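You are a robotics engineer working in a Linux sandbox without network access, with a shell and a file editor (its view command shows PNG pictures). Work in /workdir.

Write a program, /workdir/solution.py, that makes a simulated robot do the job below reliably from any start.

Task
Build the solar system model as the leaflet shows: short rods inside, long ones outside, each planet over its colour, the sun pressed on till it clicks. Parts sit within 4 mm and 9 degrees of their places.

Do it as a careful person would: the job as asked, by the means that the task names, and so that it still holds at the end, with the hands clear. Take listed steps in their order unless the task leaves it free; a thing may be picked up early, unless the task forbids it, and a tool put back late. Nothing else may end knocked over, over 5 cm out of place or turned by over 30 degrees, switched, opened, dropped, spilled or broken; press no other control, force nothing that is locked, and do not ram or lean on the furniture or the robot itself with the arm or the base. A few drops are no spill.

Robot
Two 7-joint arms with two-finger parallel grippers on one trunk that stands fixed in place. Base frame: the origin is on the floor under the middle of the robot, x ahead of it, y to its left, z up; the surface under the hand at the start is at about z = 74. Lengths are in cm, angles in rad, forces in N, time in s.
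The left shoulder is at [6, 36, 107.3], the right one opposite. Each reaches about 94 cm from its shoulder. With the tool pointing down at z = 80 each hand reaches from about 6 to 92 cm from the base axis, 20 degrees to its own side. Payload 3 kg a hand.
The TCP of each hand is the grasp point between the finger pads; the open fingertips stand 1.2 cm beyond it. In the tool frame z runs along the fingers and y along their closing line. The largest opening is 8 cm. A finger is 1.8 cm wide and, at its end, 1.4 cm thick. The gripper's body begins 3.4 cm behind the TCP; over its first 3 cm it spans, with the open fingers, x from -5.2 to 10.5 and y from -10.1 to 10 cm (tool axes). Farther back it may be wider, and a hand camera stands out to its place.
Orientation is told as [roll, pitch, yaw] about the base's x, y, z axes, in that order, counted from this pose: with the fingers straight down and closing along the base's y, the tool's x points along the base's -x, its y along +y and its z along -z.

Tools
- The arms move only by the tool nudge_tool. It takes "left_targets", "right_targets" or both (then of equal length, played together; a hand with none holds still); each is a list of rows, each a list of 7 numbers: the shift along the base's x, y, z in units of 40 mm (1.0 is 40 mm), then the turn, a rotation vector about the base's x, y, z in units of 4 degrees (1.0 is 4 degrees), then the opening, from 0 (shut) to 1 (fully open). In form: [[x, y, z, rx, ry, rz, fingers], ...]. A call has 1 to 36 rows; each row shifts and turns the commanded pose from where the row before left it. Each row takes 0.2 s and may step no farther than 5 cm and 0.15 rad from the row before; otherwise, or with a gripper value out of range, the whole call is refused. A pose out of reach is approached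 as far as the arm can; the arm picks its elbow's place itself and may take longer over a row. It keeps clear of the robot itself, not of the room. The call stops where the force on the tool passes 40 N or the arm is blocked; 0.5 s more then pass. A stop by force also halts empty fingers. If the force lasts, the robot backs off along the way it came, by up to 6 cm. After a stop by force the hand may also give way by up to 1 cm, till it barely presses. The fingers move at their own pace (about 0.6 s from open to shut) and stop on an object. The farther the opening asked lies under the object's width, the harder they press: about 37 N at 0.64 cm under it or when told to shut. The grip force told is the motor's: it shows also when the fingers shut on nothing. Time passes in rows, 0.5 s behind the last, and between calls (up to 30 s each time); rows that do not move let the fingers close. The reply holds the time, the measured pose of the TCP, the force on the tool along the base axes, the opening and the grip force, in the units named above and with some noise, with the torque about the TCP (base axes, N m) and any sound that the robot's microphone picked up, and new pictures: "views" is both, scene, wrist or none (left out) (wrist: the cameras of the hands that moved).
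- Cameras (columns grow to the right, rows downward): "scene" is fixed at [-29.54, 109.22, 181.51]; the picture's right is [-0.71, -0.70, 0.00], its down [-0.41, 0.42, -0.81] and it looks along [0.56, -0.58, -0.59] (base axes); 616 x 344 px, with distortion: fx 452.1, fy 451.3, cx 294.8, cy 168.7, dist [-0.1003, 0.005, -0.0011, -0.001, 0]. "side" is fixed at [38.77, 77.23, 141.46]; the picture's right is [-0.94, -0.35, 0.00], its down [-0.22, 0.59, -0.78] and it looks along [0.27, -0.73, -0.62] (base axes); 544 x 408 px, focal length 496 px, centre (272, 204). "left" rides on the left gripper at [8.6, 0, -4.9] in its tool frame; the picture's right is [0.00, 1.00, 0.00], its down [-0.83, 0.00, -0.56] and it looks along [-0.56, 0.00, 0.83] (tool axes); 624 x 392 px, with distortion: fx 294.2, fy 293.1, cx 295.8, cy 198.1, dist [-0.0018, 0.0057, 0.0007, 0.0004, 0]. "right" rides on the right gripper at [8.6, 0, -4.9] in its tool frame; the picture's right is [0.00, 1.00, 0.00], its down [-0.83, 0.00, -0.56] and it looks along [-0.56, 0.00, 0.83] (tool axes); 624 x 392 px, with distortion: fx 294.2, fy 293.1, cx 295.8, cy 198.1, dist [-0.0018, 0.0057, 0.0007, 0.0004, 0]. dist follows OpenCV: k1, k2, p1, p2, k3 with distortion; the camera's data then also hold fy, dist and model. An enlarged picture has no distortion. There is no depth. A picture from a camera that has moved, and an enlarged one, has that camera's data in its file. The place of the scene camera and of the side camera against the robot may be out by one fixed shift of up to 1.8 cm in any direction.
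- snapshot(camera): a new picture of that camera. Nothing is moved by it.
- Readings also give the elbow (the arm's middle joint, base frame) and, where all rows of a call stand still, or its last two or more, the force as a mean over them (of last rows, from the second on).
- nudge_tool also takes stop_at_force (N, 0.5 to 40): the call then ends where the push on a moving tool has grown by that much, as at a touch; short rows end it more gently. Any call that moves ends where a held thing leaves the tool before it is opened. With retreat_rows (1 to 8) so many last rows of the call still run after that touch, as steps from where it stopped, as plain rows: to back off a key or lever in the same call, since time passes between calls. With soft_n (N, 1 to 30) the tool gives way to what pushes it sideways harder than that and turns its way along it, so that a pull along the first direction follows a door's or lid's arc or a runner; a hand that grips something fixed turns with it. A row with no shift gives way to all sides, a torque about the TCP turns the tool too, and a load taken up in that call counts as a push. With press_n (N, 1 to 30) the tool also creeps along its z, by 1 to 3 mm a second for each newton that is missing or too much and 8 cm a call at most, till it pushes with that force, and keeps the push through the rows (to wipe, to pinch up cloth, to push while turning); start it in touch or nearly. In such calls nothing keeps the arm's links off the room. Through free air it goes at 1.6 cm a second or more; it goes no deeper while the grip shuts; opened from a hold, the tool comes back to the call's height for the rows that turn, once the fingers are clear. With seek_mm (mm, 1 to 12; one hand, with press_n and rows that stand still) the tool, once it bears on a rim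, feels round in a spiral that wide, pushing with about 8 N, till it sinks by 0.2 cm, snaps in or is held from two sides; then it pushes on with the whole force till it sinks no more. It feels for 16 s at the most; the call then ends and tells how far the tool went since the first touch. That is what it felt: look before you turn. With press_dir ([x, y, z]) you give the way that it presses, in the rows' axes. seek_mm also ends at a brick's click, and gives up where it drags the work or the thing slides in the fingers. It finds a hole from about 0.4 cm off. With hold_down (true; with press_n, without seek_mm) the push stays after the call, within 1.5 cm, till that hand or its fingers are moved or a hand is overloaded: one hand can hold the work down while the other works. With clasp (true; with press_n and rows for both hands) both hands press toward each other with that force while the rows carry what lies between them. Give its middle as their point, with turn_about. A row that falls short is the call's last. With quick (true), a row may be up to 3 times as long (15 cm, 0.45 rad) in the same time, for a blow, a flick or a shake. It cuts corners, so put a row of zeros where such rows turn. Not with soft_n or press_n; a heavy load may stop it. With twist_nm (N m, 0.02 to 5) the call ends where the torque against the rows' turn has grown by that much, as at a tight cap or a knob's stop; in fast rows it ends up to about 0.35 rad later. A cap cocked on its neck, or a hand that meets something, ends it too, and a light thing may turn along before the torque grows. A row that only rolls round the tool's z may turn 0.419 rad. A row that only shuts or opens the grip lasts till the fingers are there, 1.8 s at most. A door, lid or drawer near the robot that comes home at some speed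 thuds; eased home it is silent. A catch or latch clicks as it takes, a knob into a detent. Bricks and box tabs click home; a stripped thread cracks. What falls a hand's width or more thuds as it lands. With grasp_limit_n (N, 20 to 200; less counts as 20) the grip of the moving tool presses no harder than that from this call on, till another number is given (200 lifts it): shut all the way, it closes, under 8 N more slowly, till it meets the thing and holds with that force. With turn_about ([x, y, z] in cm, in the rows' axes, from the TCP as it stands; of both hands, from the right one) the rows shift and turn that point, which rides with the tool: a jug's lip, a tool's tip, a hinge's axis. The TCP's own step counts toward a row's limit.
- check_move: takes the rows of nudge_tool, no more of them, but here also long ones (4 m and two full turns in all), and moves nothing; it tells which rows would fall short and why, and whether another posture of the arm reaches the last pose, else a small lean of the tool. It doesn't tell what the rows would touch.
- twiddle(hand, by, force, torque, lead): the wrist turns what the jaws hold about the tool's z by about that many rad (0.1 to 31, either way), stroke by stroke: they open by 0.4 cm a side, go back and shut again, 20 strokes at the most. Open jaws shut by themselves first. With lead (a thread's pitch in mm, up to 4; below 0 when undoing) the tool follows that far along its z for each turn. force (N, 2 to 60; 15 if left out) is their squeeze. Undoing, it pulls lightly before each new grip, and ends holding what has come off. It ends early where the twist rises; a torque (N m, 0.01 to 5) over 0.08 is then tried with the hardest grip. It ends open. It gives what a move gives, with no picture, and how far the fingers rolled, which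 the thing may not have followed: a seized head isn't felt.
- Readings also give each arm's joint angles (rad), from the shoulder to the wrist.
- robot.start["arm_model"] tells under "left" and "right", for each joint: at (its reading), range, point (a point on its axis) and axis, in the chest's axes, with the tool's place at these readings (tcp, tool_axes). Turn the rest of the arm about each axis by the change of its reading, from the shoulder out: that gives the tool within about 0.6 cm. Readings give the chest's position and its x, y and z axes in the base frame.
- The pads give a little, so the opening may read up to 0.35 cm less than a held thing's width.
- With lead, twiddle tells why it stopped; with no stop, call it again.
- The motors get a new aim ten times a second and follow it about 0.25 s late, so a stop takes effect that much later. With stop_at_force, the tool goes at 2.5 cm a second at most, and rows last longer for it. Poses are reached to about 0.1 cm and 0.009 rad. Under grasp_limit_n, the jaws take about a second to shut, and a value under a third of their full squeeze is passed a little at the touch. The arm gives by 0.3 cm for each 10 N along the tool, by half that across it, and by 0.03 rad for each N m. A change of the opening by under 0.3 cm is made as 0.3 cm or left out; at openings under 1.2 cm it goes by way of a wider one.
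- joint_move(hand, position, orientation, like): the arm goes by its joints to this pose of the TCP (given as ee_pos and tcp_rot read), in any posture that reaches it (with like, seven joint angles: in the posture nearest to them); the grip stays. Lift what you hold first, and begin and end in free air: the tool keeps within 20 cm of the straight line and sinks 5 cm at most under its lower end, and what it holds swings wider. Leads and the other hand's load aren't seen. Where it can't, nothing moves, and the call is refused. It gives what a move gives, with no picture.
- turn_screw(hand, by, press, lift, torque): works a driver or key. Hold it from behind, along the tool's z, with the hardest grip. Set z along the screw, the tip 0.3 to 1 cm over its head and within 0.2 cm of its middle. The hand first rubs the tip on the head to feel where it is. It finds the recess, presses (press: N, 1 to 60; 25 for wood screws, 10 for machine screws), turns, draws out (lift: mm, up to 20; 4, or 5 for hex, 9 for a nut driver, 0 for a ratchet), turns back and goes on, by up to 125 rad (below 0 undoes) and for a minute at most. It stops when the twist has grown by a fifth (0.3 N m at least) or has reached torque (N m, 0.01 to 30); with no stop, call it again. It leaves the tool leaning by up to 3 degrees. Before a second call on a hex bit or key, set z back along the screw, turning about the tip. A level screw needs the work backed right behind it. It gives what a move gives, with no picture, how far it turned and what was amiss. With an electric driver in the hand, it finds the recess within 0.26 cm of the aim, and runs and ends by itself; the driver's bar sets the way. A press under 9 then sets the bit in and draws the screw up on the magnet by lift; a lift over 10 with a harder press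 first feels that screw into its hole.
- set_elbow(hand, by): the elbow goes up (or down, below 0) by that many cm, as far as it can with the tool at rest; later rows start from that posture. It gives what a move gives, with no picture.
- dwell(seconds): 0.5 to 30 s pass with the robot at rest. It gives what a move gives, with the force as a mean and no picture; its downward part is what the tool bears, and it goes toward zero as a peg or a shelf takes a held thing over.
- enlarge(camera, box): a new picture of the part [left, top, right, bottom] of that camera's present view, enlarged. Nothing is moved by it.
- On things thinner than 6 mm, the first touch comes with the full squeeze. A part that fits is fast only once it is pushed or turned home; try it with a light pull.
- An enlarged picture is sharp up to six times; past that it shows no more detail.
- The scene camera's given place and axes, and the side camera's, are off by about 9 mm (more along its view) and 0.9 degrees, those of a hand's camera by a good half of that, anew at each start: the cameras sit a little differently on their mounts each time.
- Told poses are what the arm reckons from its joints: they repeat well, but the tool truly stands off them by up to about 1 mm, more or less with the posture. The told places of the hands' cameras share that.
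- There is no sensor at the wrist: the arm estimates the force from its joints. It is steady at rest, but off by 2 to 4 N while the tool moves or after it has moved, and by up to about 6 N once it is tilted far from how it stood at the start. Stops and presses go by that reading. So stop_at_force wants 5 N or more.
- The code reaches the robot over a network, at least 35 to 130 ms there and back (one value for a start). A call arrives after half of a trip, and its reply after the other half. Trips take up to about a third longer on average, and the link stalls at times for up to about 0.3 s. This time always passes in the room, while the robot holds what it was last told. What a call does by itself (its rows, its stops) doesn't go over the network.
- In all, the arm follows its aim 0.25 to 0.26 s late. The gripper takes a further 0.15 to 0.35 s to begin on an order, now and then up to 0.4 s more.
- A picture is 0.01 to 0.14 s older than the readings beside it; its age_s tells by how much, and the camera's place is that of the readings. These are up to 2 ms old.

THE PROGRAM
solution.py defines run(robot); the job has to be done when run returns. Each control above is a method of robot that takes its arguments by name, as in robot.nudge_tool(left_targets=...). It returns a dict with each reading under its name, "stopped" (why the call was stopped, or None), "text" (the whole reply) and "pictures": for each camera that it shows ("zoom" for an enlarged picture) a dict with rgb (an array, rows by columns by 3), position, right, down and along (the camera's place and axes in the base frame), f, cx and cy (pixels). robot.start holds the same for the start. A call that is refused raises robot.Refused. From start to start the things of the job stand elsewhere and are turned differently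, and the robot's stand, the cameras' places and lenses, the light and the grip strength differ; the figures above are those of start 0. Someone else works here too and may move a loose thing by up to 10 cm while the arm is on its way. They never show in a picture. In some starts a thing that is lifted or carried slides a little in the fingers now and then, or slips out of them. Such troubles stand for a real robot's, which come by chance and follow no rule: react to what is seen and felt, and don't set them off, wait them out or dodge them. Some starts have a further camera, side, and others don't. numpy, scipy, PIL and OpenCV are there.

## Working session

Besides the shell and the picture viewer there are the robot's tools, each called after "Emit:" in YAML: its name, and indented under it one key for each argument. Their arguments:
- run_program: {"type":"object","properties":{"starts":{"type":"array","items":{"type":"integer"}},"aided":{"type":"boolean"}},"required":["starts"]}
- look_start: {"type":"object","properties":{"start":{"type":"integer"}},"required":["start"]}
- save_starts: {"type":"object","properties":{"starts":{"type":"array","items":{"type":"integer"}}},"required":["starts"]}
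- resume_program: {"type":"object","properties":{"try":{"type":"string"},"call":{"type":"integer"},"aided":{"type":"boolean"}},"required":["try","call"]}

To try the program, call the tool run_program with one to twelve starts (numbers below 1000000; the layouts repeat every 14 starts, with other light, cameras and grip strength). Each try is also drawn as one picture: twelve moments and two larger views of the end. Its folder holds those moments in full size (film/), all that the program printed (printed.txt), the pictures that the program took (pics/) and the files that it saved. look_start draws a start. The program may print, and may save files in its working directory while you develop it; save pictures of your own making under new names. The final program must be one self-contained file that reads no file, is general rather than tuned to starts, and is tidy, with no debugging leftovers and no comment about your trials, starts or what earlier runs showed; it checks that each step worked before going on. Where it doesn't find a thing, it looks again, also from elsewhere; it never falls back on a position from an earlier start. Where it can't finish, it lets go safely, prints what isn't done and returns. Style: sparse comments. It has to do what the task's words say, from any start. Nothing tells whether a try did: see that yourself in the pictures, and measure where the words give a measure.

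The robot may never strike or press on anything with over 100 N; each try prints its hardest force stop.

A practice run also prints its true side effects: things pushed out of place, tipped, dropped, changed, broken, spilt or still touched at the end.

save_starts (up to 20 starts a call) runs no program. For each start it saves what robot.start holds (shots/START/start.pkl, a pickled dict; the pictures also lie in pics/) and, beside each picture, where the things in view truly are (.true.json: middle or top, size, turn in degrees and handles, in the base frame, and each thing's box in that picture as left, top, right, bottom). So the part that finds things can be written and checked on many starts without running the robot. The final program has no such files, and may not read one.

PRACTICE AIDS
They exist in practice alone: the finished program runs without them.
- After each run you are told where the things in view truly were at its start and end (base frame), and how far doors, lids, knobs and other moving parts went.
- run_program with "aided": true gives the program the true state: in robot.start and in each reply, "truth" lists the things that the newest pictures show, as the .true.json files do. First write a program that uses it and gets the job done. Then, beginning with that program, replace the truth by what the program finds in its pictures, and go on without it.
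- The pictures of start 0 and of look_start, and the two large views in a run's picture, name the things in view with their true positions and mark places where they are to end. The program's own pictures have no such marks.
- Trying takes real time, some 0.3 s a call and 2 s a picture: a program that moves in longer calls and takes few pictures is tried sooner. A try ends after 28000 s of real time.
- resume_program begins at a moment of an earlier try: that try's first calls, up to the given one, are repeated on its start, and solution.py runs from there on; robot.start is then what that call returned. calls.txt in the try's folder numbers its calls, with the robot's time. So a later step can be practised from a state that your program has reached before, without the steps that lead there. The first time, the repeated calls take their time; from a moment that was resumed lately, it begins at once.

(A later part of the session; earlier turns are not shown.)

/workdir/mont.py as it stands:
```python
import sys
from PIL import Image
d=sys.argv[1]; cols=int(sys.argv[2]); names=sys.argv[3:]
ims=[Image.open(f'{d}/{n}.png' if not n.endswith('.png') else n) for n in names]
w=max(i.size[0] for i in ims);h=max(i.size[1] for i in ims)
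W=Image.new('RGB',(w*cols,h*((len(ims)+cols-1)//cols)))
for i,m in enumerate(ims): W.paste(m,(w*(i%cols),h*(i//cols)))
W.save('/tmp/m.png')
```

View /tmp/m.png

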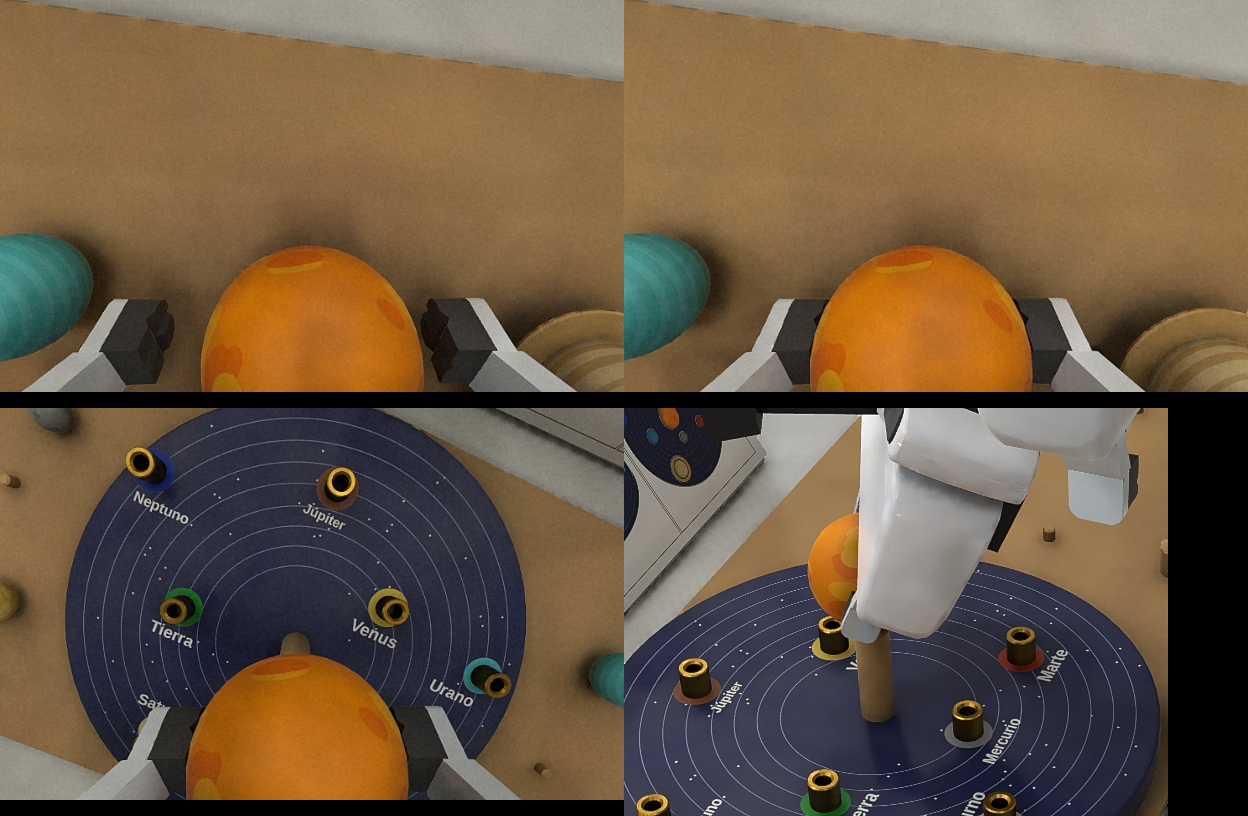

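```bash
cd /workdir; cat > lib0.py <<'E'
import numpy as np, pickle, cv2
from scipy.spatial.transform import Rotation as Rot
R0=np.diag([-1.,1,-1])
def rpy2R(r): return Rot.from_euler('xyz',r).as_matrix()@R0
def TR(phi,th):
    phi,th=np.radians(phi),np.radians(th)
    z=np.array([np.sin(th)*np.cos(phi),np.sin(th)*np.sin(phi),-np.cos(th)]); x=np.array([np.cos(th)*np.cos(phi),np.cos(th)*np.sin(phi),np.sin(th)])
    return np.array([x,np.cross(z,x),z]).T
class B:
    def __init__(s,robot):
        s.r=robot; s.last=dict(robot.start); s.g={'left':1.,'right':1.}; s.cmd={h:s.pose(h) for h in s.g}
    def upd(s,o):
        s.last.update(o); return o
    def pose(s,h): return np.array(s.last[h+'_ee_pos']),rpy2R(s.last[h+'_tcp_rot'])
    def show(s,h,tag=''):
        o=s.last; print(tag,o['time_s'],o[h+'_ee_pos'],o[h+'_wrist_force'],o[h+'_gripper_width'],[l[:150] for l in o['text'].split('\n') if not l.startswith(('left','right','chest','time'))] or '')
    def go(s,h,p=None,R=None,g=None,step=3.,d=None,tag=None,**kw):
        if g is not None: s.g[h]=g
        p0,Ra=s.cmd[h]
        if R is None: R=Ra
        p=p0+(d if d is not None else 0) if p is None else np.array(p,float)
        d=p-p0; w=Rot.from_matrix(R@Ra.T).as_rotvec()
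        n=int(max(1,np.ceil(np.linalg.norm(d)/step),np.ceil(np.linalg.norm(w)/.12)))
        o=s.upd(s.r.nudge_tool(**{h+'_targets':[list(d/n/4)+list(np.degrees(w)/n/4)+[s.g[h]]]*n},**kw))
        m=s.pose(h)[0]
        s.cmd[h]=(p,R) if not o['stopped'] else (p0+d*((m-p0)@d)/max(d@d,1e-9),R)
        if np.linalg.norm(m-s.cmd[h][0])>.6: print('SHORT',p,m); s.cmd[h]=s.pose(h)
        if tag is not None or o['stopped']: s.show(h,tag)
        return o
    def truth(s,name,cam='side'):
        T=s.r.snapshot(camera=cam).get('truth') or []
        print([(t['centre'],t['tilt']) for t in T if t['name'].startswith(name)])
    def snap(s,c,name,box=None):
        o=s.r.snapshot(camera=c) if box is None else s.r.enlarge(camera=c,box=box)
        p=dict(o['pictures'][c if box is None else 'zoom']); p['state']={k:v for k,v in s.last.items() if k.startswith(('left','right'))}; p['truth']=o.get('truth')
        pickle.dump(p,open(name+'.pkl','wb')); cv2.imwrite(name+'.png',p['rgb'][:,:,::-1])
        return p
E
cat lib0.py > solution.py; cat >> solution.py <<'E'
def run(robot):
    b=B(robot); h='right'
    b.go('left',[55,40,100],rpy2R([0,0,-1.7]))
    b.go(h,[70,-25,95],rpy2R([0,0,1.7]))
    b.go(h,[85.5,-23.7,88],TR(8,25))
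    b.go(h,[85.5,-23.7,77.3],step=1.5)
    b.go(h,g=0,tag='close')
    b.go(h,d=[0,0,3],step=.7,tag='lift')
    b.go(h,[82,-15,92]); b.go(h,[78.5,6,89],TR(25,25))
    b.go(h,[78.5,6,86.9],step=1,tag='over')
    b.go(h,[78.5,6,84],step=.2,stop_at_force=8,tag='down')
    for i in range(8):
        o=b.go(h,d=[0,0,-.15],tag='push')
        if o[h+'_wrist_force'][2]>28: break
    b.go(h,g=1,tag='open'); b.go(h,d=[0,0,8]); b.go(h,[60,-30,100])
    h='left'
    b.go(h,[68.5,27.1,88],TR(-10,20),g=.3)
    b.snap(h,'r0')
    b.go(h,[68.5,27.1,79.8],step=1.5)
    b.snap(h,'r1')
    b.go(h,g=0,tag='close')
    b.snap(h,'r2')
    b.go(h,d=[0,0,4],step=.7,tag='lift')
    b.snap(h,'r3'); b.truth('short')
    E=np.array([78.5+7.6*np.cos(np.radians(95)),6+7.6*np.sin(np.radians(95))])
    b.go(h,[72,22,88]); b.go(h,[*E,86],TR(-40,20)); b.go(h,[*E,83.6],step=1,tag='over'); b.snap(h,'r4'); b.truth('short')
    b.go(h,[*E,80.5],step=.2,stop_at_force=6,tag='down'); b.truth('short')
    b.go(h,g=.3,tag='open'); b.go(h,d=[0,0,8]); b.truth('short')
    b.go(h,[76.6,42.5,88],TR(5,20),g=.65); b.go(h,[76.6,42.5,76.2],step=1.5); b.go(h,g=0,tag='close'); b.snap(h,'p0')
    b.go(h,d=[0,0,12],step=1.5,tag='lift'); b.truth('blue')
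    b.go(h,[*E,87],TR(-40,20)); b.go(h,[*E,84],step=1,tag='over'); b.snap(h,'p1'); b.truth('blue')
    b.go(h,[*E,80.5],step=.2,stop_at_force=6,tag='down'); b.truth('blue')
    for i in range(4):
        o=b.go(h,d=[0,0,-.15],tag='push')
        if o[h+'_wrist_force'][2]>15: break
    b.go(h,g=.6,tag='open'); b.go(h,d=[0,0,8]); b.truth('blue')
    b.go(h,[56.2,35.1,90],TR(5,-20),g=.65); b.go(h,[56.2,35.1,75.65],step=1.5); b.go(h,g=0,tag='close'); b.go(h,d=[0,0,4],step=1.5,tag='lift'); b.truth('red')
    b.go(h,[59,35.1,79],TR(5,45)); b.snap(h,'p2'); b.go(h,[59,35.1,75.2],step=.2,stop_at_force=6,tag='down'); b.truth('red')
    b.go(h,g=.6,tag='open'); b.truth('red'); b.go(h,d=[0,0,6]); b.truth('red'); robot.dwell(seconds=5); b.truth('red')
    b.snap('side','p3',[150,130,290,230])
E
```

```text
(no output)
```

Emit:
run_program:
  starts: [0]
  aided: true

```text
start 0: the program ran to its end; ended at 99 s after 75 calls; force stops 0; side effects: none; picture: runs/008_start0/film.png
truly, at the start (base frame, cm): model base middle [78.5, 6.0, 79.2], turned -90.0 degrees; short rod middle [68.5, 44.5, 77.3], turned -90.0 degrees; grey planet middle [85.5, 25.4, 75.6], turned -20.0 degrees; short rod middle [68.5, 38.7, 77.3], turned -90.0 degrees; yellow planet middle [72.8, 25.4, 75.9], turned 97.0 degrees; short rod middle [68.5, 32.9, 77.3], turned -90.0 degrees; blue and green planet middle [76.6, 42.5, 76.1], turned 91.0 degrees; short rod middle [68.5, 27.1, 77.3], turned -90.0 degrees; red planet middle [56.2, 35.1, 75.1], turned 43.0 degrees; long rod middle [68.5, -14.5, 79.1], turned -90.0 degrees; striped brown planet middle [59.3, -26.7, 76.5], turned -116.0 degrees; long rod middle [68.5, -20.3, 79.1], turned -90.0 degrees; ringed planet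 middle [84.3, -33.5, 76.5], turned 36.0 degrees; long rod middle [68.5, -26.1, 79.1], turned -90.0 degrees; teal planet middle [85.5, -15.0, 76.4], turned -90.0 degrees; long rod middle [68.5, -31.9, 79.1], turned -90.0 degrees
truly, at the end (base frame, cm): model base middle [78.5, 6.0, 79.2], turned -90.0 degrees; short rod middle [68.5, 44.5, 77.3], turned -90.0 degrees; grey planet middle [85.5, 25.4, 75.6], turned -20.0 degrees; short rod middle [68.5, 38.7, 77.3], turned -90.0 degrees; yellow planet middle [72.8, 25.4, 75.9], turned 97.0 degrees; short rod middle [68.5, 32.9, 77.3], turned -90.0 degrees; blue and green planet middle [77.8, 13.6, 81.6], turned 45.0 degrees; short rod middle [77.8, 13.6, 79.1], turned -123.0 degrees; red planet middle [57.9, 34.3, 75.1], turned 173.0 degrees; long rod middle [68.5, -14.5, 79.1], turned -90.0 degrees; striped brown planet middle [59.3, -26.7, 76.5], turned -116.0 degrees; long rod middle [68.5, -20.3, 79.1], turned -90.0 degrees; ringed planet middle [84.3, -33.5, 76.5], turned 36.0 degrees; long rod middle [68.5, -26.1, 79.1], turned -90.0 degrees; teal planet middle [85.5, -15.0, 76.4], turned -90.0 degrees; long rod middle [68.5, -31.9, 79.1], turned -90.0 degrees
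, 5.97, 86.62] [1.3, 3.2, 2.3] 5.59 
push 23.6 [78.47, 5.98, 86.61] [-1.0, 2.2, 4.4] 5.59 
push 24.4 [78.46, 5.98, 86.6] [-0.2, 2.6, 4.7] 5.59 
push 25.1 [78.44, 6.01, 86.58] [-0.8, 1.5, 7.7] 5.59 
push 25.9 [78.38, 6.12, 85.76] [1.9, 5.4, 0.5] 5.59 
push 26.6 [78.39, 6.11, 85.72] [1.1, 4.1, 3.3] 5.59 
push 27.4 [78.41, 6.12, 85.58] [1.1, 5.3, 2.8] 5.59 
push 28.1 [78.41, 6.09, 85.46] [0.1, 4.8, 4.2] 5.59 
open 29.7 [78.41, 6.09, 85.44] [0.1, 0.2, 2.5] 7.99 
close 41.6 [68.3, 27.13, 79.68] [1.1, -0.7, 0.2] 0.7 
lift 43.4 [68.38, 27.13, 83.67] [0.9, -0.1, -1.6] 0.7 
[([68.5, 44.5, 77.3], 0), ([68.5, 38.7, 77.3], 0), ([68.5, 32.9, 77.3], 0), ([68.6, 27.0, 81.3], 1)]
over 47.3 [77.72, 13.59, 83.53] [0.4, 0.5, 0.0] 0.7 
[([68.5, 44.5, 77.3], 0), ([68.5, 38.7, 77.3], 0), ([68.5, 32.9, 77.3], 0), ([77.9, 13.4, 81.2], 1)]
down 49.2 [77.73, 13.62, 82.97] [0.2, -1.0, 0.7] 0.7 ["stopped in row 6 (left hand): the force on the tool changed by as much as was asked; the commanded pose now lies on the row's line, as far along as th"]
[([68.5, 44.5, 77.3], 0), ([68.5, 38.7, 77.3], 0), ([68.5, 32.9, 77.3], 0), ([77.9, 13.4, 80.7], 0)]
open 50.4 [77.73, 13.62, 82.97] [0.4, -1.2, 0.6] 2.4 
[([68.5, 44.5, 77.3], 0), ([68.5, 38.7, 77.3], 0), ([68.5, 32.9, 77.3], 0), ([77.8, 13.6, 79.1], 0)]
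close 58.3 [76.53, 42.48, 76.22] [0.5, -0.1, 1.1] 3.04 
lift 60.7 [76.44, 42.47, 88.17] [0.6, -0.1, 0.3] 3.04 
[([76.5, 42.4, 88.3], 3)]
over 64.4 [77.73, 13.54, 83.99] [1.1, 0.3, 1.3] 3.04 
[([77.8, 13.4, 84.1], 3)]
down 68.6 [77.81, 13.63, 81.42] [3.0, 2.0, 3.0] 3.04 ["stopped in row 18 (left hand): the force on the tool changed by as much as was asked; the commanded pose now lies on the row's line, as far along as t"]
[([77.8, 13.5, 81.5], 3)]
push 69.4 [77.78, 13.6, 81.4] [3.4, 2.7, 4.9] 3.04 
push 70.2 [77.79, 13.59, 81.39] [3.3, 2.9, 6.5] 3.04 
push 70.9 [77.84, 13.6, 81.38] [2.9, 2.9, 9.7] 3.04 
push 71.7 [77.83, 13.62, 81.37] [3.3, 2.4, 11.1] 3.04 
SHORT [77.83761636 13.57107971 80.82      ] [77.81 13.64 81.42]
open 73.7 [77.81, 13.64, 81.42] [1.8, 1.0, 1.0] 4.84 
SHORT [77.81 13.64 89.42] [77.69 13.63 88.73]
[([77.8, 13.6, 81.6], 0)]
close 81.3 [56.24, 35.02, 75.81] [-0.5, -1.5, 1.7] 2.34 
lift 82.5 [56.27, 35.01, 79.87] [0.4, -1.2, 0.8] 2.34 
[([56.3, 34.9, 79.3], 1)]
down 90.7 [59.1, 35.01, 75.47] [0.2, 1.8, 5.5] 2.34 
[([59.7, 35.0, 75.3], 65)]
open 92.3 [59.1, 35.0, 75.47] [0.5, 1.7, 0.3] 4.84 
[([56.3, 34.0, 75.2], 125)]
[([57.9, 34.3, 75.1], 154)]
[([57.9, 34.3, 75.1], 154)]
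```

```bash
cd /workdir; head -8 runs/008_start0/printed.txt | cut -c1-200; python3 mont.py runs/008_start0 2 r0 r2 r4 p1 p2 p3
```

```text
close 14.3 [85.45, -23.76, 77.38] [-0.2, -0.4, 3.4] 5.6 
lift 15.8 [85.42, -23.73, 80.32] [1.4, -0.4, -2.0] 5.59 
over 20.7 [78.47, 5.94, 86.94] [0.0, 0.7, 1.4] 5.59 
down 22.1 [78.45, 6.02, 86.59] [1.2, 1.5, 2.0] 5.59 ["stopped in row 4 (right hand): the force on the tool changed by as much as was asked; the commanded pose now lies on the row's line, as far along 
push 22.9 [78.44, 5.97, 86.62] [1.3, 3.2, 2.3] 5.59 
push 23.6 [78.47, 5.98, 86.61] [-1.0, 2.2, 4.4] 5.59 
push 24.4 [78.46, 5.98, 86.6] [-0.2, 2.6, 4.7] 5.59 
push 25.1 [78.44, 6.01, 86.58] [-0.8, 1.5, 7.7] 5.59 
```

View /tmp/m.png

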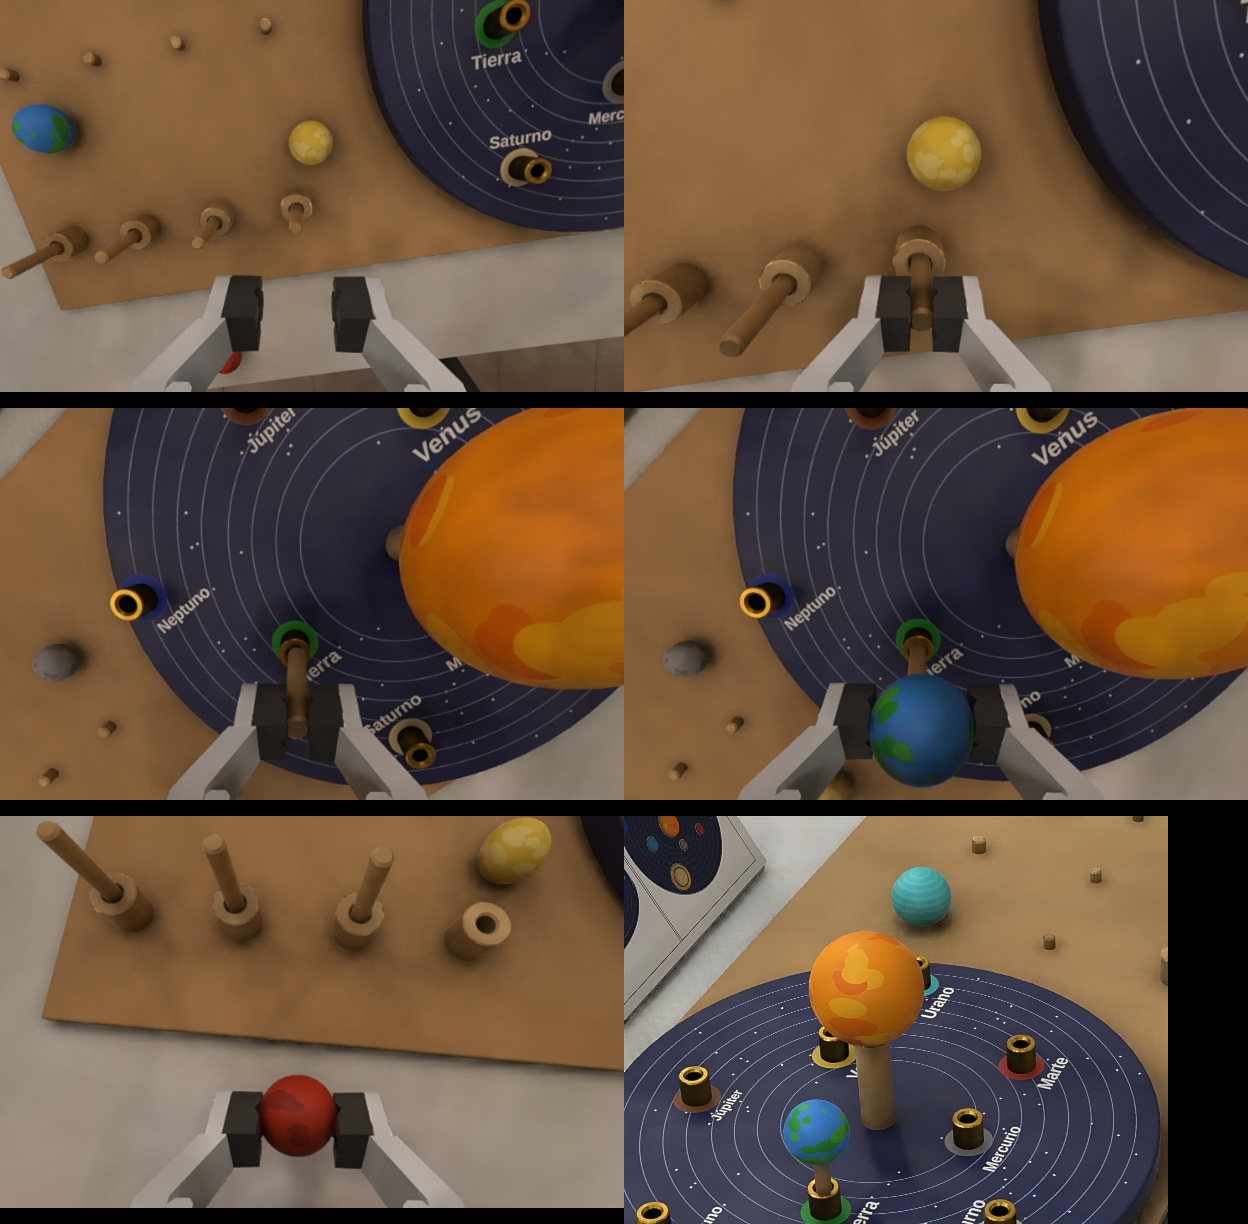

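```bash
cd /workdir
cat > study.py <<'E'
import numpy as np,time
from lib0 import TR
def ry(a):
    c,s=np.cos(a),np.sin(a);o=np.zeros_like(a);return np.stack([c,o,s,o,o+1,o,-s,o,c],-1).reshape(a.shape+(3,3))
def rz(a):
    c,s=np.cos(a),np.sin(a);o=np.zeros_like(a);return np.stack([c,-s,o,s,c,o,o,o,o+1],-1).reshape(a.shape+(3,3))
LO=np.array([-2.862,-1.728,-2.862,.105,-2.862,-.576,-3.648]);HI=np.array([2.862,1.728,2.862,3.037,2.862,3.124,2.077])
def ik(h,p,R):
    s=-1 if h=='left' else 1; S=np.array([6,-36*s,107.3]); q7=np.linspace(LO[6]+.1,HI[6]-.1,90)
    R6=R[:,None]@rz(-s*q7); v=p[:,None]-R6@np.array([-8.8,0,20.7])-S; d=np.linalg.norm(v,axis=-1)
    a,b=np.hypot(8.25,31.6),np.hypot(8.25,38.4)
    q4=.467+np.arccos(np.clip((d*d-a*a-b*b)/(2*a*b),-1,1))
    vx=8.25*np.cos(q4)-31.6*np.sin(q4)-8.25; vz=8.25*np.sin(q4)+31.6*np.cos(q4)+38.4
    v6=np.einsum('nmij,nmi->nmj',R6,v); sn=-v6[...,1]/vx; t5=np.arcsin(np.clip(sn,-1,1))
    q6=(np.arctan2(vx*np.cos(t5),vz)-np.arctan2(v6[...,0],v6[...,2])+2)%(2*np.pi)-2
    R3=R6@ry(-q6)@rz(-t5)@ry(-q4); E=R3@np.array([8.25,0,31.6])
    n=v/d[...,None]; e=E-(E*n).sum(-1,keepdims=True)*n; up=np.array([0,0,1.])-n[...,2:]*n
    zz=R3[...,2]; e=zz-(zz*n).sum(-1,keepdims=True)*n
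    sw=np.degrees(np.arccos(np.clip((e*up).sum(-1)/np.linalg.norm(e,axis=-1)/np.linalg.norm(up,axis=-1),-1,1)))
    ok=(np.abs(sn)<1)&(q6>LO[5]+.1)&(q6<HI[5]-.1)&(sw<SW)&(np.abs(t5)<T5)
    return np.where(ok,a+b-d,-9).max(1)
SW,T5=35,.7
def boxes(w):
    B=[(-2.3,2.3,-10.3,10.3,-11,-3.3),(-5.2,-2.9,-1.6,1.6,-7.9,-4.3),(7,10.5,-1.4,1.4,-8.1,-4.9),(2.3,7,-.6,.6,-10,-7),(-4.4,4.4,-4.4,4.4,-22,-11)]
    for s in(1,-1): B+=[(-.95,.95,*sorted((s*w/2,s*(w/2+1.4))),-1,1.2),(-1.1,1.1,*sorted((s*(w/2+.5),s*(w/2+2.7))),-3.4,-1)]
    B=np.array(B);return (B[:,::2]+B[:,1::2])/2,(B[:,1::2]-B[:,::2])/2
def clear(p,R,w,O):
    c,hs=boxes(w); L=np.einsum('nij,nki->nkj',R,O[None,:,:3]-p[:,None])
    return (np.linalg.norm(np.maximum(np.abs(L[:,:,None]-c)-hs,0),axis=-1)-O[:,3,None]).min((1,2))
ORB=[5.2,6.4,7.6,8.8,10.1,11.3,12.5,13.7]; RAD=[1.1,1.45,1.6,1.25,2.6,2.9,1.85,1.8]; N='Me Ve Ea Ma Ju Sa Ur Ne'.split()
G=[(f,t) for f in range(-180,180,8) for t in range(-25,56,5)]; RR=np.array([TR(*g) for g in G])
if __name__=='__main__':
  for bx,by in((78.5,11),(78.5,6),(78.5,1),(78.5,-1.5),(78.5,-4),(78.5,-9),(79.4,-10.5),(79.5,1)):
    P=[np.array([bx+r*np.cos(np.radians(180+137.5*k)),by+r*np.sin(np.radians(180+137.5*k))]) for k,r in enumerate(ORB)]
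    print('base',bx,by)
    for kind in('rod','pl'):
      out=[]
      for k in range(8):
        O=[[bx,by,84.55,2.8]]
        for j in range(8):
            if j==k: continue
            if j<4: O.append([*P[j],81.5,.4 if(k<4 and kind=='rod') else RAD[j]])
            elif k>=4: O.append([*P[j],85,.4 if kind=='rod' else RAD[j]])
        z=82.3 if k<4 else 85.6
        p=np.tile(np.r_[P[k],z],(len(G),1)); c=clear(p,RR,1.6 if kind=='rod' else 2*RAD[k]+.8,np.array(O)); best=[]
        for h in('left','right'):
            m=ik(h,p,RR); sc=np.where(m>.6,np.minimum(c,1.5),-9)-np.abs([g[1] for g in G])*.002; i=sc.argmax()
            if sc[i]>-1: best.append(f'{h[0]}{G[i][0]},{G[i][1]}:{c[i]:.1f}')
        out.append(N[k]+' '+' '.join(best))
      print('  ',kind,' | '.join(out))
E
time python3 study.py
```

```text
base 78.5 11
   rod Me l-12,20:1.6 r-12,20:1.6 | Ve l164,-10:0.0 r68,55:0.8 | Ea l-124,10:1.6 | Ma l-164,0:1.8 r-164,0:1.8 | Ju l-36,20:2.2 | Sa l-180,0:4.8 r-180,-10:4.8 | Ur l-52,15:4.6 r-164,-10:2.1 | Ne l-180,0:3.4
   pl Me l-12,20:1.6 r-12,20:1.6 | Ve l164,-10:0.0 r68,55:0.1 | Ea l-124,10:1.6 | Ma l-164,0:1.8 r-164,0:1.8 | Ju l-36,20:2.2 | Sa l-180,0:3.6 r-180,-10:3.5 | Ur l-52,15:3.4 r-164,-10:2.1 | Ne l-180,0:1.5
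base 78.5 6
   rod Me l-12,20:1.6 r-12,20:1.6 | Ve l164,-15:-0.1 r76,50:1.0 | Ea l-124,10:1.6 r-12,55:1.0 | Ma l-164,0:1.8 r-164,0:1.8 | Ju l-36,25:1.9 | Sa l-180,0:4.8 r-180,0:4.8 | Ur l-52,25:3.8 r-180,-5:1.7 | Ne l-180,-5:3.1
   pl Me l-12,20:1.6 r-12,20:1.6 | Ve l164,-15:-0.1 r76,45:0.5 | Ea l-124,10:1.6 r-12,45:0.6 | Ma l-164,0:1.8 r-164,0:1.8 | Ju l-36,25:1.9 | Sa l-180,0:3.6 r-180,0:3.6 | Ur l-52,25:2.9 r-180,-5:1.7 | Ne l-180,-5:1.8
base 78.5 1
   rod Me l-12,20:1.6 r-12,20:1.6 | Ve l148,-25:-0.5 r84,40:1.2 | Ea l-124,10:1.6 r-28,35:1.7 | Ma l-164,0:1.8 r-164,0:1.8 | Ju l-28,35:2.0 r36,50:0.4 | Sa l-180,0:4.8 r-180,0:4.8 | Ur l-52,35:3.0 r-180,0:2.0 | Ne l-180,-10:2.8
   pl Me l-12,20:1.6 r-12,20:1.6 | Ve l148,-25:-0.5 r84,35:0.8 | Ea l-124,10:1.6 r-28,40:1.6 | Ma l-164,0:1.8 r-164,0:1.8 | Ju l-28,35:2.0 r36,50:0.4 | Sa l-180,0:3.6 r-180,0:3.6 | Ur l-52,35:2.4 r-180,0:2.0 | Ne l-180,-10:2.1
base 78.5 -1.5
   rod Me l-12,20:1.6 r-12,20:1.6 | Ve r84,40:1.2 | Ea l-124,10:1.6 r-36,35:2.4 | Ma l-172,-5:1.6 r-164,0:1.8 | Ju l-28,40:1.7 r36,40:0.9 | Sa l-180,0:4.8 r-180,0:4.8 | Ur l-44,45:3.0 r-180,0:2.0 | Ne l-180,-10:2.8
   pl Me l-12,20:1.6 r-12,20:1.6 | Ve r84,35:0.8 | Ea l-124,10:1.6 r-36,35:2.0 | Ma l-172,-5:1.6 r-164,0:1.8 | Ju l-28,40:1.7 r36,40:0.9 | Sa l-180,0:3.6 r-180,0:3.6 | Ur l-44,45:2.0 r-180,0:2.0 | Ne l-180,-10:2.1
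base 78.5 -4
   rod Me l-12,20:1.6 r-12,20:1.6 | Ve r92,35:1.6 | Ea l-124,10:1.6 r140,-20:1.8 | Ma l-172,-10:2.0 r-164,0:1.8 | Ju l-28,45:1.3 r44,35:1.9 | Sa l-180,0:4.8 r-180,0:4.8 | Ur r-180,0:2.0 | Ne l-180,-15:2.4 r20,40:2.7
   pl Me l-12,20:1.6 r-12,20:1.6 | Ve r92,35:1.4 | Ea l-124,10:1.6 r140,-20:1.8 | Ma l-172,-10:2.0 r-164,0:1.8 | Ju l-28,45:1.3 r44,35:1.9 | Sa l-180,0:3.6 r-180,0:3.6 | Ur r-180,0:2.0 | Ne l-180,-15:2.3 r12,45:1.8
base 78.5 -9
   rod Me l-12,20:1.6 r-12,20:1.6 | Ve r-84,-25:1.6 | Ea l-52,10:1.9 r-52,10:1.9 | Ma l-180,-25:2.2 r-164,0:1.8 | Ju r4,25:1.7 | Sa l-180,0:4.8 r-180,0:4.8 | Ur r-180,0:2.0 | Ne l-180,-20:2.1 r4,30:1.9
   pl Me l-12,20:1.6 r-12,20:1.6 | Ve r-84,-25:1.5 | Ea l-52,10:1.9 r-52,10:1.9 | Ma l-180,-25:2.1 r-164,0:1.8 | Ju r12,25:1.5 | Sa l-180,0:3.6 r-180,0:3.6 | Ur r-180,0:2.0 | Ne l-180,-20:2.1 r4,30:1.9
base 79.4 -10.5
   rod Me l-12,20:1.6 r-12,20:1.6 | Ve r92,35:1.6 | Ea l-52,10:1.9 r-52,10:1.9 | Ma l-4,30:2.0 r-164,0:1.8 | Ju r12,25:1.7 | Sa l-180,0:4.8 r-180,0:4.8 | Ur r-180,0:2.0 | Ne l-180,-25:1.8 r4,30:1.9
   pl Me l-12,20:1.6 r-12,20:1.6 | Ve r92,35:1.4 | Ea l-52,10:1.9 r-52,10:1.9 | Ma l-4,30:1.9 r-164,0:1.8 | Ju r12,25:1.5 | Sa l-180,0:3.6 r-180,0:3.6 | Ur r-180,0:2.0 | Ne l-180,-25:1.8 r4,30:1.9
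base 79.5 1
   rod Me l-12,20:1.6 r-12,20:1.6 | Ve r84,45:1.1 | Ea l-124,10:1.6 r-28,50:2.3 | Ma l-172,-5:1.6 r-164,0:1.8 | Ju l-28,40:1.7 | Sa l-180,0:4.8 r-180,0:4.8 | Ur l-44,40:3.3 r-180,-5:1.7 | Ne l-180,-10:2.8
   pl Me l-12,20:1.6 r-12,20:1.6 | Ve r76,45:0.5 | Ea l-124,10:1.6 r-28,50:1.8 | Ma l-172,-5:1.6 r-164,0:1.8 | Ju l-28,40:1.7 | Sa l-180,0:3.6 r-180,0:3.6 | Ur l-44,40:2.1 r-180,-5:1.7 | Ne l-180,-10:2.1
real	0m11.540s
user	0m10.065s
sys	0m1.575s
```

```bash
cd /workdir; cat > study2.py <<'E'
from study import *
import study
from scipy.spatial.transform import Rotation as Rot
study.SW=45; study.T5=.9
for bx,by in((78.5,13),(78.5,11),(79.5,11),(78.5,8.5),(78.5,6),(78.5,1)):
  P=[np.array([bx+r*np.cos(np.radians(180+137.5*k)),by+r*np.sin(np.radians(180+137.5*k))]) for k,r in enumerate(ORB)]
  for kind,z,rolls in(('rod',82.6,[0]),('rod',83.1,[0]),('pl',82.7,[0]),('pl',83.1,[0]),('pl',82.7,[-20,-10,10,20])):
    G=[(f,t,r) for f in range(-180,180,6) for t in range(-25,61,5) for r in rolls]; RR=np.array([TR(*g[:2])@Rot.from_euler('x',g[2],degrees=True).as_matrix() for g in G])
    O=np.array([[bx,by,84.55,2.8]]+[[*P[j],81.5,.4] for j in(0,2,3)])
    p=np.tile(np.r_[P[1],z],(len(G),1)); c=clear(p,RR,1.6 if kind=='rod' else 3.7,O); out=[]
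    sel=np.where(c>-.3)[0]
    for h in('left','right'):
        m=ik(h,p[sel],RR[sel]); sc=np.where(m>.4,c[sel],-9); 
        out.append(h[0]+' '+' '.join(f'{G[sel[i]]}:{c[sel[i]]:.1f}/{m[i]:.1f}' for i in np.argsort(-sc)[:2] if sc[i]>-1))
    print(bx,by,kind,z,len(rolls),out)
E
time python3 study2.py
```

```text
78.5 13 rod 82.6 1 ['l (168, -5, 0):0.3/0.4 (162, -5, 0):0.3/0.4', 'r (66, 60, 0):0.7/0.9 (66, 55, 0):0.6/0.9']
78.5 13 rod 83.1 1 ['l (162, -5, 0):0.7/0.5 (168, -5, 0):0.6/0.4', 'r (72, 60, 0):1.0/0.4 (66, 60, 0):0.7/1.0']
78.5 13 pl 82.7 1 ['l (168, -5, 0):0.4/0.4 (162, -5, 0):0.3/0.4', 'r (66, 60, 0):0.0/0.9 (66, 55, 0):-0.1/0.9']
78.5 13 pl 83.1 1 ['l (162, -5, 0):0.7/0.5 (168, -5, 0):0.6/0.4', 'r (72, 60, 0):0.3/0.4 (66, 60, 0):-0.0/1.0']
78.5 13 pl 82.7 4 ['l (156, -5, -20):1.0/0.5 (156, -10, -20):0.7/2.0', 'r (78, 60, -10):0.3/0.9 (84, 40, -20):0.3/1.0']
78.5 11 rod 82.6 1 ['l (162, -10, 0):0.0/1.4 (168, -10, 0):0.0/1.3', 'r (72, 60, 0):1.0/1.1 (72, 55, 0):0.9/1.0']
78.5 11 rod 83.1 1 ['l (162, -10, 0):0.4/1.4 (114, -10, 0):0.3/0.4', 'r (72, 60, 0):1.0/1.2 (72, 55, 0):0.9/1.1']
78.5 11 pl 82.7 1 ['l (162, -10, 0):0.1/1.4 (168, -10, 0):0.1/1.3', 'r (72, 60, 0):0.5/1.1 (72, 55, 0):0.3/1.0']
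78.5 11 pl 83.1 1 ['l (162, -10, 0):0.4/1.4 (114, -10, 0):0.3/0.4', 'r (72, 55, 0):0.3/1.1 (72, 60, 0):0.3/1.2']
78.5 11 pl 82.7 4 ['l (156, -10, -20):0.7/1.2 (162, -10, -20):0.7/0.5', 'r (84, 50, -10):0.6/0.9 (84, 45, -10):0.5/0.7']
79.5 11 rod 82.6 1 ['l (162, -10, 0):0.0/0.4 (162, -15, 0):-0.1/1.9', 'r (66, 60, 0):0.7/0.9 (66, 55, 0):0.6/0.8']
79.5 11 rod 83.1 1 ['l (162, -10, 0):0.4/0.5 (168, -10, 0):0.2/0.4', 'r (66, 60, 0):0.7/1.0 (66, 55, 0):0.6/1.0']
79.5 11 pl 82.7 1 ['l (162, -10, 0):0.1/0.4 (162, -15, 0):-0.0/1.9', 'r (66, 60, 0):0.0/0.9 (66, 55, 0):-0.1/0.9']
79.5 11 pl 83.1 1 ['l (162, -10, 0):0.4/0.5 (168, -10, 0):0.2/0.4', 'r (66, 60, 0):-0.0/1.0 (66, 55, 0):-0.1/1.0']
79.5 11 pl 82.7 4 ['l (156, -15, -20):0.4/1.7 (102, 10, -20):0.4/0.6', 'r (78, 60, -10):0.3/0.9 (84, 40, -20):0.3/1.1']
78.5 8.5 rod 82.6 1 ['l (162, -10, 0):0.0/0.4 (162, -15, 0):-0.1/1.9', 'r (78, 50, 0):1.1/0.8 (72, 60, 0):1.0/1.9']
78.5 8.5 rod 83.1 1 ['l (162, -10, 0):0.4/0.5 (168, -10, 0):0.2/0.4', 'r (78, 55, 0):1.2/1.0 (78, 50, 0):1.1/0.8']
78.5 8.5 pl 82.7 1 ['l (162, -10, 0):0.1/0.4 (162, -15, 0):-0.0/1.9', 'r (78, 50, 0):0.6/0.8 (78, 55, 0):0.5/1.0']
78.5 8.5 pl 83.1 1 ['l (162, -10, 0):0.4/0.5 (168, -10, 0):0.2/0.4', 'r (78, 45, 0):0.5/0.5 (78, 50, 0):0.4/0.8']
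78.5 8.5 pl 82.7 4 ['l (156, -15, -20):0.4/1.5 (102, 10, -20):0.4/0.4', 'r (84, 50, -10):0.6/1.9 (108, 30, -20):0.6/0.4']
78.5 6 rod 82.6 1 ['l (162, -15, 0):-0.1/0.9 (114, -20, 0):-0.3/0.7', 'r (78, 50, 0):1.1/1.6 (84, 50, 0):1.1/0.5']
78.5 6 rod 83.1 1 ['l (162, -15, 0):0.1/1.0 (114, -20, 0):-0.1/0.8', 'r (84, 50, 0):1.2/0.6 (78, 55, 0):1.2/1.9']
78.5 6 pl 82.7 1 ['l (162, -15, 0):-0.0/0.9 (114, -20, 0):-0.2/0.7', 'r (84, 50, 0):0.7/0.5 (84, 55, 0):0.6/0.6']
78.5 6 pl 83.1 1 ['l (162, -15, 0):0.1/1.0 (114, -20, 0):-0.1/0.8', 'r (84, 50, 0):0.5/0.6 (78, 45, 0):0.5/1.4']
78.5 6 pl 82.7 4 ['l (102, 0, -20):0.1/1.1 (162, -15, -10):0.1/0.4', 'r (120, 15, -20):1.2/0.4 (96, 35, -10):1.2/0.5']
78.5 1 rod 82.6 1 ['l ', 'r (90, 45, 0):1.5/0.5 (90, 50, 0):1.5/0.6']
78.5 1 rod 83.1 1 ['l ', 'r (90, 40, 0):1.4/0.4 (90, 45, 0):1.3/0.6']
78.5 1 pl 82.7 1 ['l ', 'r (90, 45, 0):1.0/0.5 (90, 50, 0):0.9/0.6']
78.5 1 pl 83.1 1 ['l ', 'r (90, 40, 0):0.8/0.4 (90, 45, 0):0.8/0.6']
78.5 1 pl 82.7 4 ['l (150, -25, -20):-0.2/1.0 (102, -10, -20):-0.3/0.5', 'r (126, 25, -20):2.2/0.7 (-54, -25, 20):2.1/0.7']
real	0m3.760s
user	0m3.761s
sys	0m0.204s
```

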